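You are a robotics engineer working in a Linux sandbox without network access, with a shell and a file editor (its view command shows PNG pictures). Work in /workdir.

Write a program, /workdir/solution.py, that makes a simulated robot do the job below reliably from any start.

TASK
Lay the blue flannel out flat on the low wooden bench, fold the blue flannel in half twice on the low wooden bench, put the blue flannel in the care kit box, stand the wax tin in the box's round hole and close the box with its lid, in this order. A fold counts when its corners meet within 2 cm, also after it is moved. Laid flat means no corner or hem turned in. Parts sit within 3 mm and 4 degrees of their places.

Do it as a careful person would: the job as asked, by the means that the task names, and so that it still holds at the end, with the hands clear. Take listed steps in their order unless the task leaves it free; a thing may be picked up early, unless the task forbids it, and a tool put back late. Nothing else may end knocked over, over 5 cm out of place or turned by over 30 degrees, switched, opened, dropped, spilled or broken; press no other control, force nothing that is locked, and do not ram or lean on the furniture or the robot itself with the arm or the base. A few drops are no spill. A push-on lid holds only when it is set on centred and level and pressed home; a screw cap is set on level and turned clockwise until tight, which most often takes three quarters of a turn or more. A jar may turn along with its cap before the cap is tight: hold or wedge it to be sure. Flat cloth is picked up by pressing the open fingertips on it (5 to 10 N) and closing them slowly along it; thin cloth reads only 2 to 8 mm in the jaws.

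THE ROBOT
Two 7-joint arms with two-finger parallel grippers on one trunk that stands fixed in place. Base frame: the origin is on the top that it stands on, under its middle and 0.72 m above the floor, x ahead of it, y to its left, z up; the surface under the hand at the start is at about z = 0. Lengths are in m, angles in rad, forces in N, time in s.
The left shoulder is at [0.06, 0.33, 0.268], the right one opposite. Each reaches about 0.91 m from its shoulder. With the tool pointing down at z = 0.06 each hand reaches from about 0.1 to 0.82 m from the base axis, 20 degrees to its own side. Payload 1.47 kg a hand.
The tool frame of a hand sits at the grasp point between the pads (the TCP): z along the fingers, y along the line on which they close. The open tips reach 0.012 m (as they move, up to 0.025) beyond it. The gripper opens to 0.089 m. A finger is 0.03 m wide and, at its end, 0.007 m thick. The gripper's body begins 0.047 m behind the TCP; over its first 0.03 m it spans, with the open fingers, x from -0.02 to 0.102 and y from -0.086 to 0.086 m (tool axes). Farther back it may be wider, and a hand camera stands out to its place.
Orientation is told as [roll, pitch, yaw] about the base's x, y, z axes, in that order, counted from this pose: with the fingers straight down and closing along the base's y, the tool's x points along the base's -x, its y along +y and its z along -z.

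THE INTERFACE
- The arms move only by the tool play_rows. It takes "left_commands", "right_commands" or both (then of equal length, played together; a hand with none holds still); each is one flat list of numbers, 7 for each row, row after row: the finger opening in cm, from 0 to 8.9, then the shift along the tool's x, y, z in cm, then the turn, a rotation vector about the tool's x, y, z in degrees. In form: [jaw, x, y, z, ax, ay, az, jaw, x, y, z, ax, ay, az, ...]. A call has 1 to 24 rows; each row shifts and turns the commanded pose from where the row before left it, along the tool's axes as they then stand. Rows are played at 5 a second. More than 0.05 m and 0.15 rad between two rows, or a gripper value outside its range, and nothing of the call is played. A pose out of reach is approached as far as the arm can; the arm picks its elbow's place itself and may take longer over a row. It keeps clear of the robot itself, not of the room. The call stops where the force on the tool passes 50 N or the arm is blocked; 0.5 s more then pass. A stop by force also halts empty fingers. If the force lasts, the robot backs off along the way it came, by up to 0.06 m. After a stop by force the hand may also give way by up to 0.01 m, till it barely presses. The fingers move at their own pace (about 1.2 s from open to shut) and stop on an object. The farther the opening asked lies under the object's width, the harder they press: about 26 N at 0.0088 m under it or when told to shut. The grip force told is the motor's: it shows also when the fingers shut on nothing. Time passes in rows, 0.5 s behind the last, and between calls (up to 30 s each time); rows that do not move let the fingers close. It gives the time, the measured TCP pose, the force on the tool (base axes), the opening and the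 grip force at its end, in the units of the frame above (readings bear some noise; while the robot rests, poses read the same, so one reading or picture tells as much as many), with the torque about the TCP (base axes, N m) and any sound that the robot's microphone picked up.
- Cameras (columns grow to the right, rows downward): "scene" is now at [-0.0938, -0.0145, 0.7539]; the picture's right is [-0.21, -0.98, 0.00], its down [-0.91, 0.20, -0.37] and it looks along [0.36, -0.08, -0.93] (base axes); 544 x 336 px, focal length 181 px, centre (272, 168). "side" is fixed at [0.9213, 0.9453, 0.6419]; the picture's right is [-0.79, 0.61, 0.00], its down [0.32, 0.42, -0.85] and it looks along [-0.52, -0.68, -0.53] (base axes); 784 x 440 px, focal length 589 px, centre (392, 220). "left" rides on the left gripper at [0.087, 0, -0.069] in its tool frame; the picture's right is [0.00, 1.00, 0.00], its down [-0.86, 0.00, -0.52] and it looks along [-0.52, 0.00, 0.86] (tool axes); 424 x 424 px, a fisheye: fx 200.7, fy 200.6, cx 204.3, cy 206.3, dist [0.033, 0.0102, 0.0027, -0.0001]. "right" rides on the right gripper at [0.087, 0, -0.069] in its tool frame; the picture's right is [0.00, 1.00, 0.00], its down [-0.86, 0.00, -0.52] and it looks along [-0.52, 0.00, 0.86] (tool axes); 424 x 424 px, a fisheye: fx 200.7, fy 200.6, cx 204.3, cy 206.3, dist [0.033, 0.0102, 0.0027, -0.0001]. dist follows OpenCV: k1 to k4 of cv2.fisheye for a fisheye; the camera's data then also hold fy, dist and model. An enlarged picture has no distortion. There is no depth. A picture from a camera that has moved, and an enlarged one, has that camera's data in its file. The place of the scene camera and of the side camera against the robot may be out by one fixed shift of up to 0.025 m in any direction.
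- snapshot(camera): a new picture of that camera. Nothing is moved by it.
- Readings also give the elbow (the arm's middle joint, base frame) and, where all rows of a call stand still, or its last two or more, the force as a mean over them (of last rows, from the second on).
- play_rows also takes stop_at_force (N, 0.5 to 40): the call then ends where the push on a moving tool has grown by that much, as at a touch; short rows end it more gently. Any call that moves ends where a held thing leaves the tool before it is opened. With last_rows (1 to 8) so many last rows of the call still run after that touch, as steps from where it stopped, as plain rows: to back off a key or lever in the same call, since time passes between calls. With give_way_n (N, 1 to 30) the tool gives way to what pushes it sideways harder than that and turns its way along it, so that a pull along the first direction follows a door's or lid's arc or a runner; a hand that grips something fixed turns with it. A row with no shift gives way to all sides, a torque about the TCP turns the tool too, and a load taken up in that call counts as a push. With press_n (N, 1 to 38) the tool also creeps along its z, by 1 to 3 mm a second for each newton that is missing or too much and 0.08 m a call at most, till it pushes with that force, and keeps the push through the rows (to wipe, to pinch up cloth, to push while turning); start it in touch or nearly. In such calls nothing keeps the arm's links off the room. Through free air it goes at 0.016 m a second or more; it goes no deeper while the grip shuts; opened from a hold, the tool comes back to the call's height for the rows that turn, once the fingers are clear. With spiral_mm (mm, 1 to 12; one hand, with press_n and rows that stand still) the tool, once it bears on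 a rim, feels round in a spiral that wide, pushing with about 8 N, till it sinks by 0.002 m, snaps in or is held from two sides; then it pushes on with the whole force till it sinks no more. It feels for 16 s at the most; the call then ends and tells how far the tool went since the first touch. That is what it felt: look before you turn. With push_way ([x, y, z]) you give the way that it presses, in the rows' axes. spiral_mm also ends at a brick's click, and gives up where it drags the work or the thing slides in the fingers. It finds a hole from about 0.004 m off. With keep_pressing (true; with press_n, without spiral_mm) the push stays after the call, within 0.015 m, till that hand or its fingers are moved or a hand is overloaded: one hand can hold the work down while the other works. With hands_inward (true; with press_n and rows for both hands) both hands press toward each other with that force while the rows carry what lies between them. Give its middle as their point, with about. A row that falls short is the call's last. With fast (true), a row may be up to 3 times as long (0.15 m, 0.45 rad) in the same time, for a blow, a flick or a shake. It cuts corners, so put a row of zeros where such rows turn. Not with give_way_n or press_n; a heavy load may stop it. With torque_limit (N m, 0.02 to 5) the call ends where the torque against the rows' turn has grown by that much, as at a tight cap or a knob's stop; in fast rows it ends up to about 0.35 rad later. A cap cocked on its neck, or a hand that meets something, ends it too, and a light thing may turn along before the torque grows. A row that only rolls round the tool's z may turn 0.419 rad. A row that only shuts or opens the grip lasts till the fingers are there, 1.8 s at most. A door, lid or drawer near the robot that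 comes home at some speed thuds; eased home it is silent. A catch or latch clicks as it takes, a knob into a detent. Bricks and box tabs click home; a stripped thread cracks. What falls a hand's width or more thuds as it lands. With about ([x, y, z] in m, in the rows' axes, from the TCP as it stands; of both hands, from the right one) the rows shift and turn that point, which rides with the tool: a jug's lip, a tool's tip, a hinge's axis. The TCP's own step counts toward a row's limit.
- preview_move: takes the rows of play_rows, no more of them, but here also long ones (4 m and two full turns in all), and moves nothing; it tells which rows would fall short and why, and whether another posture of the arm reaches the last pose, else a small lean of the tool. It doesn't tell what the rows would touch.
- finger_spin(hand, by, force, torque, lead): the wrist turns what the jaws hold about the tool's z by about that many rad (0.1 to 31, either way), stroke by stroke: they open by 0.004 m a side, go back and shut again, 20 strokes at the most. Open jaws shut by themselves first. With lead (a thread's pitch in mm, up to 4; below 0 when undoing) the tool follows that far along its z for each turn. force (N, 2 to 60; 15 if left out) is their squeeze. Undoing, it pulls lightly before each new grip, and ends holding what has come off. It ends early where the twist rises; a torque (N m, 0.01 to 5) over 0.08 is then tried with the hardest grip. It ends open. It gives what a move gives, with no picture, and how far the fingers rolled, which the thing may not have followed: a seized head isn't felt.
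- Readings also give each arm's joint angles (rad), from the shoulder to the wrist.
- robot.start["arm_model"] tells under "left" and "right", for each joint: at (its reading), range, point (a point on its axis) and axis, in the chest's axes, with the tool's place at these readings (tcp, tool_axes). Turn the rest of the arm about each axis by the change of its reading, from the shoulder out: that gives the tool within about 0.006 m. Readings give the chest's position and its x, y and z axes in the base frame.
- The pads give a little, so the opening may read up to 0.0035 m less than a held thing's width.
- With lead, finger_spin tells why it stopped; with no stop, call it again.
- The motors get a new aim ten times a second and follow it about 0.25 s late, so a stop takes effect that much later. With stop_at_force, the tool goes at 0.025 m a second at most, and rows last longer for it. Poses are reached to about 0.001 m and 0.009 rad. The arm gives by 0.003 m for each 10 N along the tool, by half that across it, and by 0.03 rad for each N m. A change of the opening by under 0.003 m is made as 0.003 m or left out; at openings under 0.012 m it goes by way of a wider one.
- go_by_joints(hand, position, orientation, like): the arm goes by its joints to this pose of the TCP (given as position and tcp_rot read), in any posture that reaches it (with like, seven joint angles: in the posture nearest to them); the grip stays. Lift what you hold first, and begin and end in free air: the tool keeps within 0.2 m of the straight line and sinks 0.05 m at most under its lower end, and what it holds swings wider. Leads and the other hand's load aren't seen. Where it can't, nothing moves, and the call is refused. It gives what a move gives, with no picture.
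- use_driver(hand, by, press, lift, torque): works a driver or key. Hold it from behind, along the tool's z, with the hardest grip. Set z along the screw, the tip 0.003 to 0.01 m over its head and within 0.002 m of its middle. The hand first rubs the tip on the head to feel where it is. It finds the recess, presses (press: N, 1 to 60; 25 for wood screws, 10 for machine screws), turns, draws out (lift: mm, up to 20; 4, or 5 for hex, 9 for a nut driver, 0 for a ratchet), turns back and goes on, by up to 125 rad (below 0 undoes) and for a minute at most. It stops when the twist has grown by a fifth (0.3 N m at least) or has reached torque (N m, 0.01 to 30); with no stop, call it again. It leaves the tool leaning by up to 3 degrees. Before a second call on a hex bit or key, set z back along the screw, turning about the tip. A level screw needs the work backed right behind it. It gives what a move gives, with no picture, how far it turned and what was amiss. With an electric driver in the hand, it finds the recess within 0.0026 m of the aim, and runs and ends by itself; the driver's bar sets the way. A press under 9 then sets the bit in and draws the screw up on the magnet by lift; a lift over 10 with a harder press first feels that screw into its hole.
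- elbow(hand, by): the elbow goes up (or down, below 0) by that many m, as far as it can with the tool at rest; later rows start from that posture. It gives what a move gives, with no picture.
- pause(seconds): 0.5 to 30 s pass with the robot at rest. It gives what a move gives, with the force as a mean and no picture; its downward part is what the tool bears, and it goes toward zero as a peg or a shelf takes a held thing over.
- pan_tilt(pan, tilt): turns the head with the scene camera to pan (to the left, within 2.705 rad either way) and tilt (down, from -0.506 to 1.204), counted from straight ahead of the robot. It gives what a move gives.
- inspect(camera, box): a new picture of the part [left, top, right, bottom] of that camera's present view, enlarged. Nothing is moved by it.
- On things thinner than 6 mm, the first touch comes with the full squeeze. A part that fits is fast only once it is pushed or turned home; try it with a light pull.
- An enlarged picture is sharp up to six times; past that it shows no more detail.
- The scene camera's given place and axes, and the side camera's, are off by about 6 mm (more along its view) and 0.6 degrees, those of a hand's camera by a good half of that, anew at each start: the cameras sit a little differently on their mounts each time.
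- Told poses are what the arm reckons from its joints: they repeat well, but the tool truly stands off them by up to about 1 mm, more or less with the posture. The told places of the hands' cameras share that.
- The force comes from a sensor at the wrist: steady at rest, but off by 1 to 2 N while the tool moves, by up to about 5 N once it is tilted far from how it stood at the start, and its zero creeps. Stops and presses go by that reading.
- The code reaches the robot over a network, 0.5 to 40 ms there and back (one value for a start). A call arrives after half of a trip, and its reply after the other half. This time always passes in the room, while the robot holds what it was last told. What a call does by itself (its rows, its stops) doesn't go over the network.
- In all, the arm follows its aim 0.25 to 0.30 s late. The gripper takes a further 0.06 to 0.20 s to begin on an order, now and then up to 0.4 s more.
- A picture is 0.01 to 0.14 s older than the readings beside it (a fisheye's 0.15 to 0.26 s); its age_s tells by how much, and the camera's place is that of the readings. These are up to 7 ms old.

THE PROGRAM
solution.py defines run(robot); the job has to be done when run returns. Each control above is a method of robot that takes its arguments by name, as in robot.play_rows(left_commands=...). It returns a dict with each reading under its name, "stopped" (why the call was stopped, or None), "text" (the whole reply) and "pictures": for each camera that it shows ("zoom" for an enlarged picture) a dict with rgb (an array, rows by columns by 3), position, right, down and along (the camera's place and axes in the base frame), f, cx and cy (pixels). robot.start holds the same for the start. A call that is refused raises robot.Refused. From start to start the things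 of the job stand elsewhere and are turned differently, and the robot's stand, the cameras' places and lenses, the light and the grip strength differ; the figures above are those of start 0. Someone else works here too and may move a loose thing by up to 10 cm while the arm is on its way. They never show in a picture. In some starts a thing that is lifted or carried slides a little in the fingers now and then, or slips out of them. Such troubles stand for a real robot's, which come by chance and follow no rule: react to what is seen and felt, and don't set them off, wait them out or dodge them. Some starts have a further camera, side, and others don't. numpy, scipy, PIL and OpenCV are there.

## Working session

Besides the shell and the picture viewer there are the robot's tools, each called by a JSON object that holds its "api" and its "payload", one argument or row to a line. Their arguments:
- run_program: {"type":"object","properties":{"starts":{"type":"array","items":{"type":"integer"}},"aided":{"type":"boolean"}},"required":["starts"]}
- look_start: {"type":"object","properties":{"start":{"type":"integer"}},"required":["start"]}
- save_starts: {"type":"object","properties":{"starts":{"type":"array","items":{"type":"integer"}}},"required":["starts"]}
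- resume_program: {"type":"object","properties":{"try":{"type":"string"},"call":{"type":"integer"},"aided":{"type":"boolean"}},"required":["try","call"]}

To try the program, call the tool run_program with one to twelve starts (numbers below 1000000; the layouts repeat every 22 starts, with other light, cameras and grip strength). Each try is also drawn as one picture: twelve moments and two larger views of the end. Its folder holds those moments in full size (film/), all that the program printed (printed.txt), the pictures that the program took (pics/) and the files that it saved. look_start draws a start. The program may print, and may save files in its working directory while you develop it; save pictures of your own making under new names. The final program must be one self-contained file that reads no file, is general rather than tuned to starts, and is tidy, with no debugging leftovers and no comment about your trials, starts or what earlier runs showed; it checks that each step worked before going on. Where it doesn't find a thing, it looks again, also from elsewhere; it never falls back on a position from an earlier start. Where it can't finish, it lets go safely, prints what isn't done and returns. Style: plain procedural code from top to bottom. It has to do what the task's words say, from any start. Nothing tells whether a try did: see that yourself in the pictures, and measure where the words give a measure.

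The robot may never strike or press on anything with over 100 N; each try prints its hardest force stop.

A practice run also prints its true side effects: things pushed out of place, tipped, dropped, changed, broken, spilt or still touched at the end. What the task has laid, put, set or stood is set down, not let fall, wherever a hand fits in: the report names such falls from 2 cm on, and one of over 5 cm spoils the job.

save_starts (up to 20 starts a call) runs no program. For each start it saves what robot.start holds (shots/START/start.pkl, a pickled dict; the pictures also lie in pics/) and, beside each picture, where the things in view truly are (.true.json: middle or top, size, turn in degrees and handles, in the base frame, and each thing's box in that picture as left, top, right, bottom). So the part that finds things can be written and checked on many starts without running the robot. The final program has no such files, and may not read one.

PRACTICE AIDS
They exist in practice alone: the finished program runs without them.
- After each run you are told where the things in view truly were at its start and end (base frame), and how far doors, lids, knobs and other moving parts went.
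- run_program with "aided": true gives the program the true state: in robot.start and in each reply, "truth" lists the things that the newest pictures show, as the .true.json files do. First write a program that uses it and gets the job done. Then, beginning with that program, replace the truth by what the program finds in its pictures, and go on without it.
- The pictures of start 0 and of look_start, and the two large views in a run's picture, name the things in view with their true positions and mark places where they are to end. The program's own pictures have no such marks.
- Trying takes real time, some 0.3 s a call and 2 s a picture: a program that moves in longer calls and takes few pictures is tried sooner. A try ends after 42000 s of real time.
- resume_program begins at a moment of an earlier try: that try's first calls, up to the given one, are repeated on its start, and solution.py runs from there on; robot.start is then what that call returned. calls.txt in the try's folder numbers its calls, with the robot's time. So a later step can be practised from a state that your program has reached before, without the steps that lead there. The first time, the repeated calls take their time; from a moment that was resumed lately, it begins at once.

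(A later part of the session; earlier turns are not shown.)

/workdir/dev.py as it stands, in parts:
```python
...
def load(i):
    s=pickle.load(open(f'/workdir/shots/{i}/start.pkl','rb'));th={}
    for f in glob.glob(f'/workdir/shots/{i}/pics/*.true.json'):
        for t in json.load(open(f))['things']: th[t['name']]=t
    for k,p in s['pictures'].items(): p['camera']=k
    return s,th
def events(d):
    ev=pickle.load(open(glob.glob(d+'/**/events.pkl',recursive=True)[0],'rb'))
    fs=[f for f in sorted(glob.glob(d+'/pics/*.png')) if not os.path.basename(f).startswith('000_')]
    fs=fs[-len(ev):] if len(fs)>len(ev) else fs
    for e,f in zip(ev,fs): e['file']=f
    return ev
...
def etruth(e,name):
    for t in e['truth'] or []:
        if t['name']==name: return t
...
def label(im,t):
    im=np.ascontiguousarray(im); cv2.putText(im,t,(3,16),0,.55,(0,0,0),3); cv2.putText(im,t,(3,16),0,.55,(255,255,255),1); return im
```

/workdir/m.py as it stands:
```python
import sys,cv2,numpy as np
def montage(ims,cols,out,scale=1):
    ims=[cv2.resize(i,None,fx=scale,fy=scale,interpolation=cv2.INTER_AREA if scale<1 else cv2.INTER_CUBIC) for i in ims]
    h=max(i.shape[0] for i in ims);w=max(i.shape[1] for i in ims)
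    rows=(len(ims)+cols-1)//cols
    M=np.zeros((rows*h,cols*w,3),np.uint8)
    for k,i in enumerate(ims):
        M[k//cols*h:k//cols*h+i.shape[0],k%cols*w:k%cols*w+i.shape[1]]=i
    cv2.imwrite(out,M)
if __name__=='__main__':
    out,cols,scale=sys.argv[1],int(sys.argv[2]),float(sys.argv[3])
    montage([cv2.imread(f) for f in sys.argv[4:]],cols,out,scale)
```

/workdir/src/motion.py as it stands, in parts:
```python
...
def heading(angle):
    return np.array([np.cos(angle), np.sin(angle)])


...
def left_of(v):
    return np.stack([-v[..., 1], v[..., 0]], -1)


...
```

```bash
cd /workdir && cat build.py ed.py mock.py raw.py; cat src/l2.py src/l3.py; ls runs | tail -30; nproc; free -g
```

```text
import sys,pickle,ast
main=sys.argv[1]; starts=[int(a) for a in sys.argv[2:]]
import os
parts=['head','devlog','vis','clothvis','motion','rigid','plan','find','clothact','rigidact',main]
s='\n'.join(open(f'/workdir/src/{p}.py').read() for p in parts)
s=s.replace('XORDER',str([pickle.load(open(f'/workdir/shots/{i}/start.pkl','rb'))['left_position'] for i in starts]))
s=s.replace('XVAR',os.environ.get('VAR','{}'))
ast.parse(s); open('/workdir/solution.py','w').write(s)
def sub(path, old, new, count=1):
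    path='/workdir/src/'+path+'.py'; s=open(path).read()
    assert old in s, (path, old[:60])
    open(path,'w').write(s.replace(old,new,count))
def cut(path, start, end, new):
    path='/workdir/src/'+path+'.py'; s=open(path).read(); a=s.index(start); b=s.index(end,a) if end else len(s)
    open(path,'w').write(s[:a]+new+s[b:])
"""Kinematic stand-in for the robot with a crude renderer: lets all code paths run and checks row limits."""
import sys,pickle,numpy as np,glob,json,os,cv2
from scipy.spatial.transform import Rotation as Rot
R0=np.diag([-1.,1,-1])
rng=np.random.default_rng(0)
TEX=1+0.12*cv2.GaussianBlur(rng.normal(size=(1600,1600)),(0,0),2)*5
def H(a): return np.array([np.cos(a),np.sin(a)])
def rect(c,yaw,a,b): u,v=H(yaw)*a/2,H(yaw+np.pi/2)*b/2; return np.array([u+v,v-u,-u-v,u-v])+c[:2]
class Mock:
    class Refused(Exception): pass
    def __init__(s,i):
        s.start=pickle.load(open(f'/workdir/shots/{i}/start.pkl','rb')); th={}
        for f in glob.glob(f'/workdir/shots/{i}/pics/*.true.json'):
            for t in json.load(open(f))['things']: th[t['name']]=t
        s.r={k:v for k,v in s.start.items() if k!='pictures'}
        s.box=np.r_[np.array(th['care kit box inside']['top'][:2])+[-.0248,.0248],np.pi/4,0]
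        s.lid=np.r_[th['maple box lid']['centre'][:2],np.radians(th['maple box lid']['yaw']),0]; s.tin=np.r_[th['red wax tin']['centre'][:2],0,0]
        oc=np.array(th['blue flannel']['own_corners'])[:,:2]; d=oc[2]-oc[3]; n=np.array([d[1],-d[0]])/np.linalg.norm(d)*0.13
        s.cloth=np.array([oc[3]+n,oc[2]+n,oc[2],oc[3]]); s.own=None; s.held=None; s.cam=s.start['pictures']['left']; s.tell(); s.start['truth']=s.r['truth']; s.start['pictures']={}
    def tell(s):
        oc=np.c_[s.cloth if s.own is None else s.own,[0]*4]
        s.r['truth']=[dict(name='blue flannel',own_corners=oc.tolist(),centre=[*s.cloth.mean(0),0],top_z=.01,lies_open=.99)]+[dict(name=n,centre=[*p[:2],p[3]],yaw=np.degrees(p[2]),tilt=0) for n,p in(('care kit box',s.box),('maple box lid',s.lid),('red wax tin',s.tin))]
    def pose(s,h): return np.array(s.r[h+'_position']),Rot.from_euler('xyz',s.r[h+'_tcp_rot']).as_matrix()@R0
    def play_rows(s,fast=False,**k):
        s.r['stopped']=None
        for h in('left','right'):
            if h+'_commands' not in k: continue
            rows=np.array(k[h+'_commands']).reshape(-1,7); assert len(rows)<=24
            p,R=s.pose(h); q=list(s.r[h+'_joint angles']); sh=np.array([.06,.33 if h=='left' else -.33]); q[2]=0
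            for r in rows:
                m=3 if fast else 1
                assert np.linalg.norm(r[1:4])<=5*m and np.radians(np.linalg.norm(r[4:]))<=.15*m and 0<=r[0]<=8.9,r
                a0=np.arctan2(*(p[:2]-sh)[::-1]); dp=R@r[1:4]/100; p=p+dp;R=R@Rot.from_rotvec(r[4:],degrees=True).as_matrix()
                q[6]+=(-np.radians(r[6])-(np.arctan2(*(p[:2]-sh)[::-1])-a0))*(1 if h=='left' else -1)
                w=p-0.0*R[:,2]-0.3*R[:,2]; d=np.linalg.norm([np.linalg.norm(w[:2]-sh)-0.076,w[2]-0.321])
                if d>0.655 or abs(q[6])>3.05: print('  !! out of range',h,p.round(3),round(d,3),round(q[6],2))
                if h=='left':
                    if s.held is not None: s.held+=[dp[0],dp[1],-np.radians(r[6]),dp[2]]
                    if r[0]>0.1: s.held=None
                    elif s.held is None:
                        for t in(s.tin,s.lid):
                            if np.linalg.norm(t[:2]-p[:2])<.01 and p[2]<t[3]+.05: s.held=t
            if k.get('stop_at_force') in (3,4) and h=='left':
                dz=(0.053 if s.held is s.lid else 0.018 if s.held is s.tin else 0.048 if s.lid[3]>0.02 else 0.036)+0.025-p[2]; p=p+[0,0,dz]
                if s.held is not None: s.held[3]+=dz
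            s.r[h+'_position']=list(p);s.r[h+'_tcp_rot']=list(Rot.from_matrix(R@R0).as_euler('xyz'));s.r[h+'_joint angles']=q
            s.r[h+'_grip_width']=max(rows[-1,0]/100,.0025) if s.held is None or h=='right' else (.051 if s.held is s.tin else .02);s.r[h+'_grasp_force']=25
        s.r['clock']+=len(rows)*.2+.5
        return dict(s.r,pictures={})
    def go_by_joints(s,hand,position,orientation,like):
        p0,R0_=s.pose(hand); s.r['stopped']=None; s.r[hand+'_joint angles']=list(like); s.r[hand+'_position']=list(position); s.r[hand+'_tcp_rot']=list(orientation); s.r['clock']+=1.5
        p,R=s.pose(hand); sh=np.array([.06,.33 if hand=='left' else -.33]); w=p-0.3*R[:,2]; d=np.linalg.norm([np.linalg.norm(w[:2]-sh)-0.076,w[2]-0.321])
        if d>0.655 or abs(like[6])>3.05: print('  !! joints out of range',hand,p.round(3),round(d,3),round(like[6],2))
        if hand=='left' and s.held is not None: s.held+=[*(p-p0)[:2],np.arctan2(R[1,0],R[0,0])-np.arctan2(R0_[1,0],R0_[0,0]),(p-p0)[2]]
        return dict(s.r,pictures={})
    def pause(s,seconds): return dict(s.r,pictures={})
    def camera(s,h):
        p,R=s.pose(h); al=np.array([-.52,0,.854]); return dict(s.cam,position=p+R@[.087,0,-.069],right=R[:,1],along=R@al,down=R@np.cross(al,[0,1,0]))
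    def render(s,c):
        eye,d=s.g['rays'](c,np.stack(np.meshgrid(np.arange(424.),np.arange(424.)),-1),np.zeros(6)); d[...,2]=np.minimum(d[...,2],-1e-3)
        at=lambda z:(eye+d*((z-eye[2])/d[...,2:]))[...,:2]
        def loc(p,z): q=at(z+p[3])-p[:2]; return q@H(p[2]),q@H(p[2]+np.pi/2)
        ij=((at(0)+.5)*1000).astype(int)%1600; im=TEX[ij[...,0],ij[...,1]][...,None]*np.array([160,120,90.])
        u,v=loc(s.box,.005); ins=(abs(u)<.106)&(abs(v)<.141); im[ins]=(65,80,65); im[ins&(v>.065)]=(130,75,55)
        u,v=loc(s.box,.01); im[(abs(u)<.106)&(abs(v-.103)<.038)&(np.hypot(u,v-.104)>.027)]=(225,185,115)
        q=at(.002); e=np.roll(s.cloth,-1,0)-s.cloth; cr=np.array([e[k,0]*(q[...,1]-s.cloth[k,1])-e[k,1]*(q[...,0]-s.cloth[k,0]) for k in range(4)])
        im[(cr>0).all(0)|(cr<0).all(0)]=(70,120,190)
        for z in np.linspace(0.005,.044,12):
            u,v=loc(s.box,z); o=np.maximum(abs(u)-.106,abs(v)-.141); im[(o<0)&(o>-.006)]=(130,75,55)
        u,v=loc(s.tin,.031); im[np.hypot(u,v)<.026]=(130,120,115)
        u,v=loc(s.lid,.01); im[(abs(u)<.106)&(abs(v)<.141)]=(225,185,115)
        u,v=loc(s.lid,.025); im[np.hypot(u,v)<.01]=(170,120,20)
        s.tell(); return dict(c,rgb=np.clip(cv2.GaussianBlur(im,(0,0),.7),0,255).astype(np.uint8))
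    def snapshot(s,camera): p=s.render(s.camera(camera)); return dict(s.r,pictures={camera:p})
    def inspect(s,camera,box):
        assert min(box)>=0 and max(box)<=424,box
        c=s.camera(camera); _,d=s.g['rays'](c,np.array([[(box[0]+box[2])/2,(box[1]+box[3])/2]]),np.zeros(6)); al=d[0]; ri=np.cross(c['down'],al); ri/=np.linalg.norm(ri)
        p=s.render(dict(position=c['position'],along=al,right=ri,down=np.cross(al,ri),f=212/np.tan((box[2]-box[0])/400),cx=212,cy=212)); return dict(s.r,pictures={'zoom':p})
def hook(g,m):
    def after(name,f):
        o=g[name]
        def w(*a,**k): r=o(*a,**k); f(r,*a); m.tell(); return r
        g[name]=w
    AT=g['AT']; ang=g['angle_of']
    def sp(r,plan): m.cloth=rect(plan['centre'],ang(plan['along']),.296,.28)
    def st(r,view): m.cloth=rect(m.cloth.mean(0),ang(m.cloth[0]-m.cloth[1]),.296,.296)
    def fo(r,grips,take,middle,way,*a): m.cloth=rect(middle,ang(way),.148,.296 if take is g['pinch'] else .15)
    def bo(r,*a): m.cloth=rect(m.box[:2]+.035*H(-np.pi/4),m.box[2],.15,.15)
    after('lay_out',sp); after('fold',fo); after('into_box',bo); after('stretch_hem',st)
    o=g['second_corner']
    def sc(first,corner,near,bite):
        p=corner['point']; d=(near-p)/np.linalg.norm(near-p); n=np.array([-d[1],d[0]])*(1-2*corner['side'])*.12
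        m.cloth=np.array([p,p+.26*d,p+.26*d+n,p+n]); m.tell(); return o(first,corner,near,bite)
    g['second_corner']=sc
if __name__=='__main__':
    for i in sys.argv[1:]:
        os.makedirs('/tmp/mock'+i,exist_ok=True);os.chdir('/tmp/mock'+i)
        if os.path.exists('log.txt'): os.remove('log.txt')
        g={};exec(compile(open('/workdir/solution.py').read(),'/workdir/solution.py','exec'),g);m=Mock(int(i));m.g=g;hook(g,m);g['run'](m);print(i,*g['STAT'])
# raw pictures: raw.py out tagregex cols height [maxper] rundirs...
import re, os
exec(open('/workdir/dev.py').read())
out,rx,cols,H,mx=sys.argv[1:6]; ims=[]; H=int(H)
for d in sys.argv[6:]:
    n=0
    for e in events(d):
        if re.search(rx,e['tag']) and n<int(mx):
            n+=1; im=cv2.imread(e['file']); h,w=im.shape[:2]; m=0 if os.environ.get("FULL") else max((w-h)//2,0)
            ims.append(label(cv2.resize(im[:,m:w-m],(H*(w-2*m)//h,H),interpolation=cv2.INTER_AREA),d.split('start')[-1]+' '+e['tag']+' %.0f'%e['clock']))
montage(ims,int(cols),out,1)

def free_hands():
    for hand in HANDS:
        if JAW[hand] == 0 and holds(hand):
            move({hand: changed(measured(hand), z=0.008)}, step=0.02, stop_at_force=6)
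    let_go(HANDS, 0.05)

def run(robot):
    ROBOT.update(robot.start, robot=robot)
    JAW.update({h: width(h) for h in HANDS})
    MOUNT.update(left=np.array([0.0007, 0, -0.0018, 0.0017, 0.0031, -0.0021]), right=np.array([-0.0024, -0.002, -0.0096, -0.0003, 0.004, -0.002]))
    AT.update(box=np.array([0.686, 0.254, np.pi / 4, RIM, 0, 0]), lid=np.array([0.208, -0.213, np.pi / 4, LID_TOP, 0, 0]), tin=np.array([0.12, -0.018, 0, TIN_TOP, 0, 0]), flannel=np.array([0.429, 0.087]))
    V.update({"f1press": 7, "f2press": 7, "bias1": 0.0057, "bias2": 0.0025, "crease in": 0.004, "hem in": 0.001, "open2": 0.045, "lean2": 0.22, "inside": 0.035, "lean3": 0.07, "end": 0.045, "press3": 8})
    SIDECAM["side"] = {k: np.array(v) for k, v in {'position': [1.352, 0.3699, 0.5947], 'right': [-0.126, 0.992, 0.0], 'down': [0.4617, 0.0586, -0.8851], 'along': [-0.8781, -0.1115, -0.4654], 'f': 604.4, 'cx': 392.0, 'cy': 220.0}.items()}
    if type(robot).__name__ == "Mock": SIDECAM.clear()
    if type(robot).__name__ == "Mock": robot.cloth = rectangle(AT["flannel"], 0.72, (0.295, 0.295)); robot.box[:2] = AT["box"][:2]
    try:
        way = np.array([-0.3315, 0.9434]); AT["flannel"] = np.array([0.4, 0.08])
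        V.update({"stroke at": 0.02, "stroke": 0, "hem in": -0.002, "lean2": 0.25, "inside": 0.042, "bias2": 0.0, "pull2": 0.04, "floor2": 0.003, "tip2": 0.7, "back": 0.004, "iron": 0.025, "rise": 0.006,
                  "mode": "scoop", "shift": 0.03, "hang3": 0.14, "end": 0.055, "dir": -1, "lay": ((0.19, 0.175, 0.6), (0.15, 0.15, 0.6), (0.04, 0.045, 0.5), (0, 0.015, 0.5))})
        V.update({"seq": 1, "again": (0.06, 0.075), "hem in": 0.004, "open2": 0.048})
        V.update({"open2": 0.066, "shift": 0.015, "inside": 0.052, "spies": (2, 4, 5, 6), "over": ((-0.2, 0.04, 0), (-0.135, 0.085, 0), (-0.07, 0.085, 0), (0.02, 0.05, 0), (0.062, 0.017, 0.2))})
        V.update({"open2": 0.041, "tip2": 0.35, "pull2": 0.0, "shift": 0.03, "inside": 0.042, "unroll": 0.045, "press4": 3, "again": (0.045, 0.06),
                  "over": ((-0.17, 0.04, 0), (-0.135, 0.08, 0), (-0.07, 0.08, 0), (0.0, 0.05, 0), (0.04, 0.014, 0.0))})
        V.update({"tip2": 0.6, "pull2": 0.01, "shift": 0.015, "inside": 0.03,
                  "over": ((-0.17, 0.035, 0), (-0.135, 0.07, 0), (-0.07, 0.07, 0), (0.01, 0.05, 0), (0.055, 0.016, 0.0))})
        V.update({"hem open": 0.036, "hem lean": 0.05, "lean2": 0.38, "hem in": 0.001})
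        V.update({"hem open": 0.08, "open2": 0.08, "hem lean": 0.25, "lean2": 0.25, "hem in": 0.004, "bias2": 0.0, "tip2": 0.55, "arch": 0.028, "arch rows": 7, "lead": 2, "clamp": 0.016, "hang2": 0.13})
        V.update(XVAR)
        if type(robot).__name__ == "Mock": robot.cloth = rectangle(AT["flannel"], 0.33, (0.295, 0.148))
        view = see_closely(0.33, "fold1"); cloth_stat("fold1")
        if V["stroke"]:
            bare_hem(view, way)
            view = see_closely(0.33, "bared"); cloth_stat("bared"); log(corners_of(view), way)
        second = fold_second(view, way)
        view = see_closely(0.25, "fold2"); d, o = cloth_stat("fold2"); log(corners_of(view), way)
        if d[-1] < 0.04 or type(robot).__name__ == "Mock":
            V.update(iron=0.02, rise=0.025)
            into_box(view, second, way)
            see_closely(0.27, "boxed"); cloth_stat("boxed")
    except Trouble as e:
        STAT.append(str(e)[:100]); log(traceback.format_exc())
        free_hands()
    print(*STAT, "real", round(time.time() - T0))

def free_hands():
    for hand in HANDS:
        if JAW[hand] == 0 and holds(hand):
            move({hand: changed(measured(hand), z=0.008)}, step=0.02, stop_at_force=6)
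    let_go(HANDS, 0.05)

def run(robot):
    ROBOT.update(robot.start, robot=robot)
    JAW.update({h: width(h) for h in HANDS})
    MOUNT.update(left=np.array([0.0007, 0, -0.0018, 0.0017, 0.0031, -0.0021]), right=np.array([-0.0024, -0.002, -0.0096, -0.0003, 0.004, -0.002]))
    AT.update(box=np.array([0.686, 0.254, np.pi / 4, RIM, 0, 0]), lid=np.array([0.208, -0.213, np.pi / 4, LID_TOP, 0, 0]), tin=np.array([0.12, -0.018, 0, TIN_TOP, 0, 0]), flannel=np.array([0.429, 0.087]))
    V.update({"f1press": 7, "f2press": 7, "bias1": 0.0057, "bias2": 0.0025, "crease in": 0.004, "hem in": 0.001, "open2": 0.045, "lean2": 0.22, "inside": 0.035, "lean3": 0.07, "end": 0.045, "press3": 8})
    SIDECAM["side"] = {k: np.array(v) for k, v in {'position': [1.352, 0.3699, 0.5947], 'right': [-0.126, 0.992, 0.0], 'down': [0.4617, 0.0586, -0.8851], 'along': [-0.8781, -0.1115, -0.4654], 'f': 604.4, 'cx': 392.0, 'cy': 220.0}.items()}
    if type(robot).__name__ == "Mock": SIDECAM.clear()
    if type(robot).__name__ == "Mock": robot.cloth = rectangle(AT["flannel"], 0.72, (0.295, 0.295)); robot.box[:2] = AT["box"][:2]
    try:
        first = np.array([-0.3315, 0.9434]); way = np.array([-0.9414, -0.3374]); AT["flannel"] = np.array([0.39, 0.08])
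        V.update({"inside": 0.042, "mode": "scoop", "shift": 0.0, "hang3": 0.14, "end": 0.055, "iron": 0.01, "pat in": 0.012, "pat yaw": 0, "before": True, "pats": ((0, -0.05), (1, -0.05)),
                  "lay": ((0.19, 0.17, 0), (0.125, 0.135, 0), (0.03, 0.03, 0), (0, 0.015, 0))})
        V.update(XVAR)
        if type(robot).__name__ == "Mock": robot.cloth = rectangle(AT["flannel"], 0.33, (0.148, 0.148))
        view = see_closely(0.25, "fold2")
        if V["before"]:
            flatten(view, (way, first), 0.0)
            view = see_closely(0.25, "flattened"); cloth_stat("flattened")
        ways = into_box(view, way, first)
        view = see_closely(0.27, "boxed"); cloth_stat("boxed")
        flatten(view, ways, FLOOR)
        view = see_closely(0.27, "done"); cloth_stat("done")
    except Trouble as e:
        STAT.append(str(e)[:100]); log(traceback.format_exc())
        free_hands()
    print(*STAT, "real", round(time.time() - T0))
010_start18
011_start18
012_start18
013_start18
014_start18
015_start18
016_start18
017_start18
018_start18
019_start18
020_start18
021_start18
022_start18
023_start18
024_start18
025_start18
026_start18
027_start18
028_start0
028_start1
028_start10
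028_start11
028_start2
028_start3
028_start4
028_start5
028_start6
028_start7
028_start8
028_start9
2
               total        used        free      shared  buff/cache   available
Mem:               3           0           3           0           0           3
Swap:              0           0           0
```

```bash
cd /workdir && cat dev.py; for s in 0 7 9 10 11; do echo == $s; grep -E "check tin|hole|bite left.* w 0.05|refused|fell short" runs/028_start$s/log.txt | tail -8 | cut -c1-260; done
```

```text
import glob,json,sys,pickle,os,time
from m import montage
for _f in ('head','vis','clothvis','motion','rigid','plan'):
    if os.path.exists(f'/workdir/src/{_f}.py'): exec(open(f'/workdir/src/{_f}.py').read())
np.set_printoptions(precision=4,suppress=True,linewidth=170)
def log(*a): print(*a)
def loadpic(f,camera=None):
    p=json.load(open(f.replace('.png','.json')))
    for k in('position','right','down','along'):p[k]=np.array(p[k])
    p['rgb']=cv2.imread(f)[...,::-1].copy()
    p['camera']=camera or f.split('_')[-1][:-4]
    return p
def load(i):
    s=pickle.load(open(f'/workdir/shots/{i}/start.pkl','rb'));th={}
    for f in glob.glob(f'/workdir/shots/{i}/pics/*.true.json'):
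        for t in json.load(open(f))['things']: th[t['name']]=t
    for k,p in s['pictures'].items(): p['camera']=k
    return s,th
def events(d):
    ev=pickle.load(open(glob.glob(d+'/**/events.pkl',recursive=True)[0],'rb'))
    fs=[f for f in sorted(glob.glob(d+'/pics/*.png')) if not os.path.basename(f).startswith('000_')]
    fs=fs[-len(ev):] if len(fs)>len(ev) else fs
    for e,f in zip(ev,fs): e['file']=f
    return ev
def evpic(e):
    MOUNT.update(e['mount']); return loadpic(e['file'],e['camera'])
def etruth(e,name):
    for t in e['truth'] or []:
        if t['name']==name: return t
def disp(im): return np.ascontiguousarray(np.clip(im,0,255).astype(np.uint8)[::-1,::-1,::-1])
def dpx(c,half,P,cell=0.001): return (int(round((c[1]+half-P[1])/cell-.5)),int(round((c[0]+half-P[0])/cell-.5)))
def label(im,t):
    im=np.ascontiguousarray(im); cv2.putText(im,t,(3,16),0,.55,(0,0,0),3); cv2.putText(im,t,(3,16),0,.55,(255,255,255),1); return im
== 0
[  22.5    79] check tin close share 1.00 err mm [-1.6 -1.5] deg -0.0 z 0.031 [0. 0.] true [0.146, -0.088, 0.016] 0
[ 422.1  3901] check tin tin share 0.68 err mm [-0.9 -1.7] deg -0.0 z 0.031 [0. 0.] true [0.146, -0.088, 0.016] 0
[ 422.1  3903] check tin round share 0.97 err mm [-1.3 -1.6] deg -0.0 z 0.031 [0. 0.] true [0.146, -0.088, 0.016] 0
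[ 427.7  3916] bite left [ 0.1457 -0.0899  0.0135 -3.7002  0.     -0.      0.    ] F [0.3, -0.1, 0.3] w 0.0509 25.2 q [1.178, 0.22, 0.185, 2.402, -0.079, 0.525, 0.869]
[ 432.8  3948] hole [0.6154 0.2535 0.     0.01   0.     0.    ] 0.875 [0.6132 0.2562 0.     0.01   0.     0.    ]
[ 463.5  4093] check tin tin share 0.75 err mm [-6.3  2.1] deg -0.0 z 0.031 [0. 0.] true [0.617, 0.256, 0.021] 0
[ 463.5  4094] check tin round share 0.72 err mm [-8.1  0.5] deg -0.0 z 0.036 [0. 0.] true [0.617, 0.256, 0.021] 0
== 7
[  22.1    79] check tin close share 1.00 err mm [ 8.6 -3.4] deg -0.0 z 0.031 [0. 0.] true [0.124, -0.022, 0.016] 0
[ 215.8  1516] check tin sweep share 1.00 err mm [ 8.8 -4.2] deg -0.0 z 0.031 [0. 0.] true [0.124, -0.022, 0.016] 0
[ 429.6  3262] check tin tin share 0.78 err mm [ 9.8 -2.5] deg -0.0 z 0.031 [0. 0.] true [0.124, -0.022, 0.016] 0
[ 429.6  3263] check tin round share 0.85 err mm [-1.2  0.4] deg -0.0 z 0.031 [0. 0.] true [0.124, -0.022, 0.016] 0
[ 434.9  3276] bite left [ 0.1233 -0.0209  0.0133 -3.3352 -0.0025 -0.0026  0.    ] F [0.0, 0.3, 0.2] w 0.0515 25.9 q [1.264, 0.028, 0.129, 2.662, -0.016, 0.447, 1.213]
[ 440.1  3299] hole [0.6163 0.3258 0.     0.01   0.     0.    ] 1.0 [0.6121 0.3278 0.     0.01   0.     0.    ]
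[ 462.7  3380] check tin tin share 0.62 err mm [-5.7  0.4] deg -0.0 z 0.031 [0. 0.] true [0.612, 0.324, 0.021] 0
[ 462.7  3381] check tin round share 0.97 err mm [-0.8  0.3] deg -0.0 z 0.036 [0. 0.] true [0.612, 0.324, 0.021] 0
== 9
[ 361.9  2709] check tin sweep share 1.00 err mm [ 8.6 -5.6] deg -0.0 z 0.031 [0. 0.] true [0.13, -0.007, 0.016] 0
[ 466.4  3442] check tin sweep share 1.00 err mm [ 8.5 -5. ] deg -0.0 z 0.031 [0. 0.] true [0.13, -0.007, 0.016] 0
[ 477.4  3473] check tin tin share 0.94 err mm [ 0.9 -0.3] deg -0.0 z 0.031 [0. 0.] true [0.13, -0.007, 0.016] 0
[ 477.4  3474] check tin round share 0.90 err mm [-0.2 -0.5] deg -0.0 z 0.031 [0. 0.] true [0.13, -0.007, 0.016] 0
[ 482.9  3487] bite left [ 0.1295 -0.0083  0.0139 -3.2342  0.     -0.      0.    ] F [0.6, -0.4, 2.0] w 0.0519 27.7 q [1.115, -0.003, 0.253, 2.698, 0.002, 0.445, 1.274]
[ 487.8  3520] hole [0.6161 0.3257 0.     0.01   0.     0.    ] 0.975 [0.613  0.3278 0.     0.01   0.     0.    ]
[ 510.8  3604] check tin tin share 0.70 err mm [-3.6  5.8] deg -0.0 z 0.031 [0. 0.] true [0.614, 0.325, 0.021] 0
[ 510.8  3605] check tin round share 1.00 err mm [-0.5  0.6] deg -0.0 z 0.036 [0. 0.] true [0.614, 0.325, 0.021] 0
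== 10
[  23.8    82] check tin close share 1.00 err mm [-4.5 -0.7] deg -0.0 z 0.031 [0. 0.] true [0.132, -0.084, 0.016] 0
[ 250.9  1697] check tin sweep share 1.00 err mm [-1.5 -0.6] deg -0.0 z 0.031 [0. 0.] true [0.132, -0.084, 0.016] 0
[ 432.1  3133] check tin tin share 0.93 err mm [-1.9  0.6] deg -0.0 z 0.031 [0. 0.] true [0.132, -0.084, 0.016] 0
[ 432.1  3134] check tin round share 1.00 err mm [-1.9  0.5] deg -0.0 z 0.031 [0. 0.] true [0.132, -0.084, 0.016] 0
[ 437.3  3147] bite left [ 0.1312 -0.0841  0.0129 -3.7172  0.0011  0.0017  0.    ] F [-0.2, 0.3, 0.6] w 0.0516 27.2 q [1.265, 0.199, 0.131, 2.429, -0.051, 0.517, 0.862]
[ 442.5  3167] hole [0.616  0.2533 0.     0.01   0.     0.    ] 0.925 [0.611 0.257 0.    0.01  0.    0.   ]
[ 466.2  3244] check tin tin share 0.65 err mm [-6.5  3.7] deg -0.0 z 0.031 [0. 0.] true [0.614, 0.253, 0.021] 0
[ 466.2  3245] check tin round share 0.95 err mm [-1.3  0.7] deg -0.0 z 0.036 [0. 0.] true [0.614, 0.253, 0.021] 0
== 11
[ 429.8  2748] bite left [ 0.122  -0.026   0.0137 -3.3682  0.001  -0.0002  0.    ] F [0.1, -0.3, -0.2] w 0.052 27.5 q [1.258, 0.042, 0.138, 2.642, -0.012, 0.459, 1.182]
[ 435.0  2770] hole [0.6146 0.3249 0.     0.01   0.     0.    ] 1.0 [0.6112 0.327  0.     0.01   0.     0.    ]
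[ 457.2  2854] check tin tin share 0.70 err mm [-6.7  1.6] deg -0.0 z 0.031 [0. 0.] true [0.613, 0.324, 0.021] 0
[ 457.2  2856] check tin round share 0.68 err mm [-8.8 -1.8] deg -0.0 z 0.036 [0. 0.] true [0.613, 0.324, 0.021] 0
[ 470.1  2895] bite left [ 0.6049  0.3224  0.0197 -3.9152 -0.0013 -0.0085  0.    ] F [1.9, 2.2, 1.8] w 0.052 27.1 q [-0.012, 0.494, 0.026, 1.941, -0.017, 0.698, -0.749]
[ 472.2  2906] hole [0.6053 0.3169 0.     0.01   0.     0.    ] 1.0 [0.6091 0.3246 0.     0.01   0.     0.    ]
[ 501.1  3016] check tin tin share 0.68 err mm [-6.9  2. ] deg -0.0 z 0.031 [0. 0.] true [0.607, 0.318, 0.021] 0
[ 501.1  3018] check tin round share 0.93 err mm [-1.4 -0.1] deg -0.0 z 0.036 [0. 0.] true [0.607, 0.318, 0.021] 0
```

```bash
cd /workdir && cat > /tmp/t.py <<'E'
exec(open('/workdir/dev.py').read())
for s in (0,1,7,9,10,11):
    for e in events(f'runs/028_start{s}'):
        if e['tag'] in('tin held',) :
            for t in e['truth'] or []:
                if t['name']=='red wax tin': print(s,round(e['clock']),np.round(np.array(t['centre'])-e['pose']['left'][:3],4),t['tilt'],t['size'],e['pose']['left'].round(3))
                if 'hole' in t['name'] or 'insert' in t['name']: print(t)
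print([t['name'] for t in e['truth']])
E
python3 /tmp/t.py
```

```text
0 433 [-0.0012 -0.0005 -0.0016] 1 [0.052, 0.052, 0.032] [ 0.551  0.318  0.03  -3.927 -0.003 -0.001  0.   ]
1 476 [ 0.0016 -0.0019  0.0031] 0 [0.052, 0.052, 0.032] [ 0.55   0.387  0.027 -3.93  -0.007  0.     0.   ]
1 513 [ 0.0048 -0.0043  0.0013] 0 [0.052, 0.052, 0.032] [ 0.546  0.386  0.029 -3.922 -0.     0.003  0.   ]
1 558 [ 0.0046 -0.0044  0.0008] 1 [0.052, 0.052, 0.032] [ 0.539  0.375  0.028 -3.899  0.001  0.004  0.   ]
1 593 [ 0.0026 -0.0026 -0.0003] 11 [0.052, 0.052, 0.032] [ 0.532  0.37   0.029 -3.88  -0.002  0.008  0.   ]
1 639 [ 0.0047 -0.005   0.001 ] 1 [0.052, 0.052, 0.032] [ 0.537  0.366  0.028 -3.878 -0.003  0.003  0.   ]
7 440 [ 0.0004 -0.0004  0.003 ] 0 [0.052, 0.052, 0.032] [ 0.551  0.388  0.028 -3.927  0.    -0.     0.   ]
9 488 [ 0.001  -0.0011  0.0021] 0 [0.052, 0.052, 0.032] [ 0.55   0.391  0.031 -3.918  0.003 -0.004  0.   ]
10 442 [ 0.0006 -0.0008  0.0031] 0 [0.052, 0.052, 0.032] [ 0.547  0.32   0.03  -3.921 -0.001 -0.005  0.   ]
11 435 [ 0.001  -0.0008  0.0025] 0 [0.052, 0.052, 0.032] [ 0.549  0.389  0.03  -3.925  0.    -0.003  0.   ]
11 472 [ 0.0041 -0.0032  0.0009] 1 [0.052, 0.052, 0.032] [ 0.546  0.385  0.028 -3.918 -0.005  0.005  0.   ]
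['blue flannel', 'low wooden bench', 'care kit box inside', 'red wax tin', 'maple box lid', 'care kit box', 'maple neck']
```

```bash
cd /workdir && cat > /tmp/t.py <<'E'
exec(open('/workdir/dev.py').read())
ims=[]
for s in (7,9,10,11):
    ev=events(f'runs/028_start{s}')
    for k,e in enumerate(ev):
        if e['tag'] in('tin held',) :
            if s==7:
                for t in e['truth']: print({k:v for k,v in t.items() if k not in('box','own_corners')})
            ims+= [label(cv2.resize(cv2.imread(x['file']),(380,380)),f"{s} {x['tag']}") for x in (ev[k],ev[k+1],[y for y in ev[k+2:] if y['tag']=='round'][0])]
            b=etruth(e,'care kit box'); 
            for y in ev[k+2:]:
                if y['tag']=='round':
                    b2=etruth(y,'care kit box'); t=etruth(y,'red wax tin')
                    if b2 and t:
                        d=np.array(t['centre'][:2])-b2['centre'][:2]; a=np.radians(b2['yaw']); print(s,b['centre'],b['yaw'],b2['centre'],b2['yaw'],'local',d@heading(a),d@left_of(heading(a)))
                    break
            break
montage(ims[:6],3,'/tmp/a.png',1)
E
python3 /tmp/t.py; grep -n "tin\|hole" start0/pics/000_side.json | head; ls start0/pics
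```

```text
{'name': 'blue flannel', 'centre': [0.288, 0.166, 0.005], 'corners': [[0.142, 0.133, 0.017], [0.163, 0.018, 0.001], [0.443, 0.105, 0.015], [0.372, 0.354, 0.002]], 'top_z': 0.022, 'lies_open': 0.66}
{'name': 'low wooden bench', 'top': [0.297, 0.17, 0.0], 'size': [1.18, 0.78], 'yaw': 45.0}
{'name': 'care kit box inside', 'top': [0.711, 0.23, 0.005], 'size': [0.2, 0.2], 'yaw': 45.0}
{'name': 'red wax tin', 'centre': [0.551, 0.388, 0.031], 'size': [0.052, 0.052, 0.032], 'yaw': 22.0, 'tilt': 0, 'foot_top_z': [0.015, 0.047]}
{'name': 'maple box lid', 'centre': [0.24, -0.205, 0.018], 'size': [0.212, 0.282, 0.036], 'yaw': 54.0, 'tilt': 0, 'foot_top_z': [0.0, 0.036]}
{'name': 'care kit box', 'centre': [0.686, 0.254, 0.022], 'size': [0.212, 0.282, 0.044], 'yaw': 45.0, 'tilt': 0, 'foot_top_z': [0.0, 0.044]}
{'name': 'neck parts board', 'centre': [0.364, 0.187, -0.247], 'size': [0.98, 0.32, 0.025], 'yaw': 45.0, 'tilt': 0, 'foot_top_z': [-0.26, -0.235]}
7 [0.686, 0.254, 0.022] 45.0 [0.683, 0.253, 0.022] 45.0 local -5.022834802296425e-17 0.1004091629284898
9 [0.686, 0.254, 0.022] 45.0 [0.685, 0.254, 0.022] 45.0 local -5.022834802296425e-17 0.1004091629284898
10 [0.686, 0.184, 0.022] 45.0 [0.686, 0.182, 0.022] 45.0 local -0.0007071067811865952 0.10111626970967634
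11 [0.686, 0.254, 0.022] 45.0 [0.684, 0.253, 0.022] 45.0 local -5.022834802296425e-17 0.1004091629284898
000_left.json
000_left.png
000_right.json
000_right.png
000_scene.json
000_scene.png
000_side.json
000_side.png
```

View /tmp/a.png

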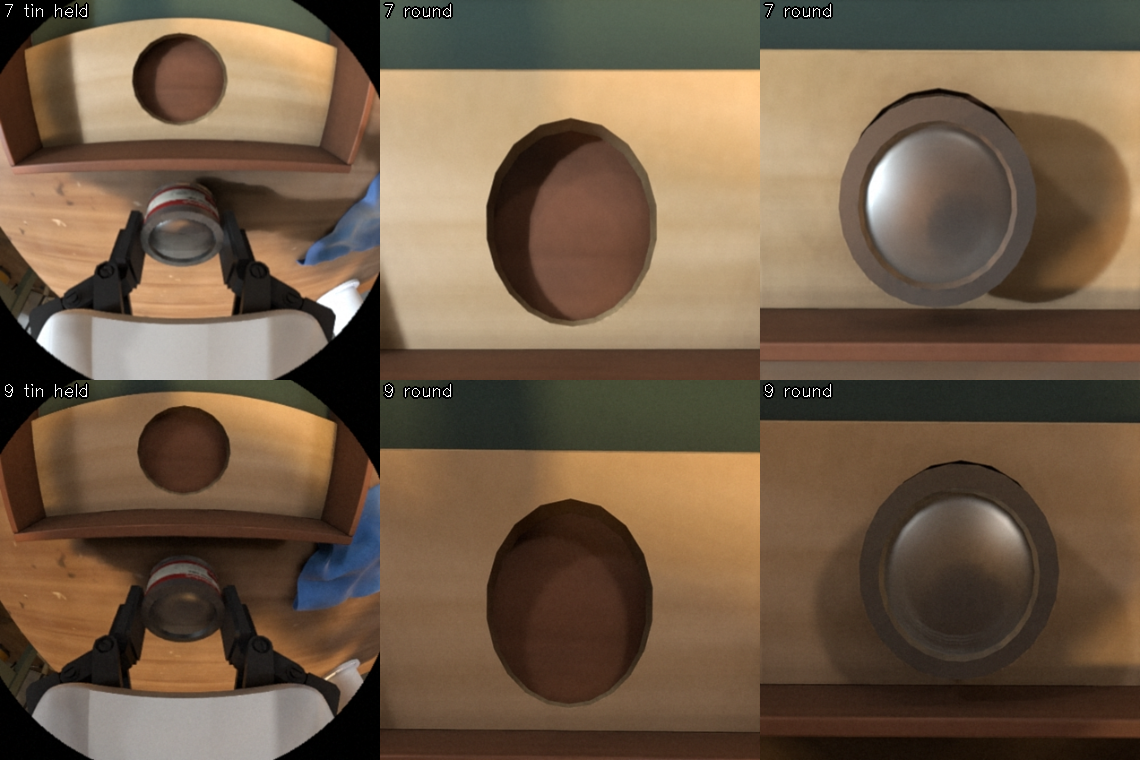

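```bash
cd /workdir && for s in 2 3 4 5; do echo == $s; grep -E "check tin" runs/028_start$s/log.txt | head -1 | cut -c1-200; grep -E "refused|fell short left" runs/028_start$s/log.txt | head -3 | cut -c1-520; done; python3 - <<'E'
exec(open('/workdir/dev.py').read())
for i in range(22):
    s,th=load(i); print(i,[th[n]['centre'][:2] for n in('red wax tin','maple box lid','care kit box')],th['maple box lid']['yaw'],th['low wooden bench']['top'][:2],th['blue flannel']['centre'][:2])
E
```

```text
== 2
[  24.5    85] check tin close share 1.00 err mm [ 725.1 -317.3] deg -0.0 z 0.031 [0. 0.] true [0.129, -0.005, 0.016] 0
[ 426.6  3690] refused left [ 0.7995 -0.3017  0.126  -3.5024 -0.3897 -0.4562  0.089 ] it found no way there; nothing moved
[ 430.6  3700] fell short left [ 0.7995 -0.3017  0.126  -3.5024 -0.3897 -0.4562  0.089 ] clock: 430.6
[ 434.0  3710] refused left [ 0.7995 -0.3017  0.126  -3.5024 -0.3897 -0.4562  0.089 ] it found no way there; nothing moved
== 3
[  24.0    81] check tin close share 1.00 err mm [ -80.4 -274.2] deg -0.0 z 0.031 [0. 0.] true [0.145, -0.007, 0.016] 0
[ 463.0  3296] refused left [ 1.0346 -0.1849  0.126  -3.3005 -0.2803 -0.5305  0.089 ] it found no way there; nothing moved
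[ 464.2  3298] fell short left [ 1.0346 -0.1849  0.126  -3.3005 -0.2803 -0.5305  0.089 ] clock: 464.2
[ 468.6  3311] refused left [ 1.0348 -0.1839  0.126  -3.3175 -0.2798 -0.5307  0.089 ] it found no way there; nothing moved
== 4
[  22.5    76] check tin close share 1.00 err mm [ 732.7 -115. ] deg -0.0 z 0.031 [0. 0.] true [0.112, -0.02, 0.016] 0
[ 419.2  3171] refused left [ 1.047  -0.1847  0.126  -3.296  -0.2774 -0.532   0.089 ] it found no way there; nothing moved
[ 420.3  3174] fell short left [ 1.047  -0.1847  0.126  -3.296  -0.2774 -0.532   0.089 ] clock: 420.3
[ 423.1  3183] refused left [ 1.0472 -0.1836  0.126  -3.3152 -0.2769 -0.5323  0.089 ] it found no way there; nothing moved
== 5
[  23.4    80] check tin close share 1.00 err mm [-1.5  0.8] deg -0.0 z 0.031 [0. 0.] true [0.093, -0.043, 0.016] 0
[ 192.9  1416] fell short left [ 0.2927  0.1574  0.009  -1.2342  0.1156 -0.3304  0.    ] clock: 192.9
[ 232.7  1625] refused left [-0.1613 -0.2675  0.126  -3.5686 -0.      0.      0.089 ] it found no way there; nothing moved
[ 234.1  1629] fell short left [-0.1613 -0.2675  0.126  -3.5686 -0.      0.      0.089 ] clock: 234.1
0 [[0.146, -0.088], [0.263, -0.256], [0.686, 0.184]] 51.0 [0.297, 0.099] [0.418, 0.038]Traceback (most recent call last):
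  File "<stdin>", line 3, in <module>
KeyError: 'care kit box'
```

```bash
cd /workdir && FULL=1 python3 raw.py /tmp/a.png sweep 3 400 3 runs/028_start2 runs/028_start3 runs/028_start4; python3 - <<'E'
exec(open('/workdir/dev.py').read())
for i in range(22):
    s,th=load(i); print(i,[th[n]['centre'][:2] for n in('red wax tin','maple box lid')],th['maple box lid']['yaw'],th['care kit box inside']['top'][:2],th['low wooden bench']['top'][:2],th['blue flannel']['centre'][:2])
E
```

```text
0 [[0.146, -0.088], [0.263, -0.256]] 51.0 [0.711, 0.159] [0.297, 0.099] [0.418, 0.038]
1 [[0.124, -0.018], [0.24, -0.173]] -57.0 [0.711, 0.23] [0.297, 0.17] [0.445, 0.057]
2 [[0.129, -0.005], [0.242, -0.192]] -38.0 [0.711, 0.23] [0.297, 0.17] [0.432, 0.044]
3 [[0.145, -0.007], [0.27, -0.169]] 124.0 [0.711, 0.23] [0.297, 0.17] [0.4, 0.069]
4 [[0.112, -0.02], [0.215, -0.185]] 138.0 [0.711, 0.23] [0.297, 0.17] [0.422, 0.048]
5 [[0.093, -0.043], [0.226, -0.195]] -42.0 [0.675, 0.194] [0.262, 0.134] [0.444, -0.025]
6 [[0.157, -0.056], [0.31, -0.206]] 157.0 [0.746, 0.194] [0.332, 0.134] [0.403, 0.004]
7 [[0.124, -0.022], [0.24, -0.205]] 54.0 [0.711, 0.23] [0.297, 0.17] [0.428, 0.034]
8 [[0.125, -0.038], [0.244, -0.195]] -40.0 [0.711, 0.23] [0.297, 0.17] [0.428, 0.118]
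9 [[0.13, -0.007], [0.264, -0.189]] -18.0 [0.711, 0.23] [0.297, 0.17] [0.452, 0.018]
10 [[0.132, -0.084], [0.3, -0.265]] 140.0 [0.711, 0.159] [0.297, 0.099] [0.425, 0.058]
11 [[0.124, -0.026], [0.26, -0.179]] 114.0 [0.711, 0.23] [0.297, 0.17] [0.455, 0.08]
12 [[0.159, -0.041], [0.28, -0.231]] -58.0 [0.746, 0.194] [0.332, 0.134] [0.47, 0.024]
13 [[0.126, -0.011], [0.22, -0.223]] 43.0 [0.711, 0.23] [0.297, 0.17] [0.359, 0.099]
14 [[0.133, -0.009], [0.234, -0.159]] 126.0 [0.711, 0.23] [0.297, 0.17] [0.415, 0.028]
15 [[0.126, -0.04], [0.284, -0.179]] 112.0 [0.711, 0.23] [0.297, 0.17] [0.386, 0.048]
16 [[0.122, -0.017], [0.218, -0.18]] 143.0 [0.711, 0.23] [0.297, 0.17] [0.466, 0.123]
17 [[0.112, -0.021], [0.25, -0.18]] 116.0 [0.711, 0.23] [0.297, 0.17] [0.455, 0.062]
18 [[0.12, -0.018], [0.208, -0.213]] -135.0 [0.711, 0.23] [0.297, 0.17] [0.408, 0.036]
19 [[0.146, -0.015], [0.211, -0.225]] 46.0 [0.711, 0.23] [0.297, 0.17] [0.397, 0.089]
20 [[0.13, -0.08], [0.244, -0.212]] -50.0 [0.711, 0.159] [0.297, 0.099] [0.401, -0.029]
21 [[0.124, -0.025], [0.22, -0.213]] -141.0 [0.711, 0.23] [0.297, 0.17] [0.394, 0.021]
```

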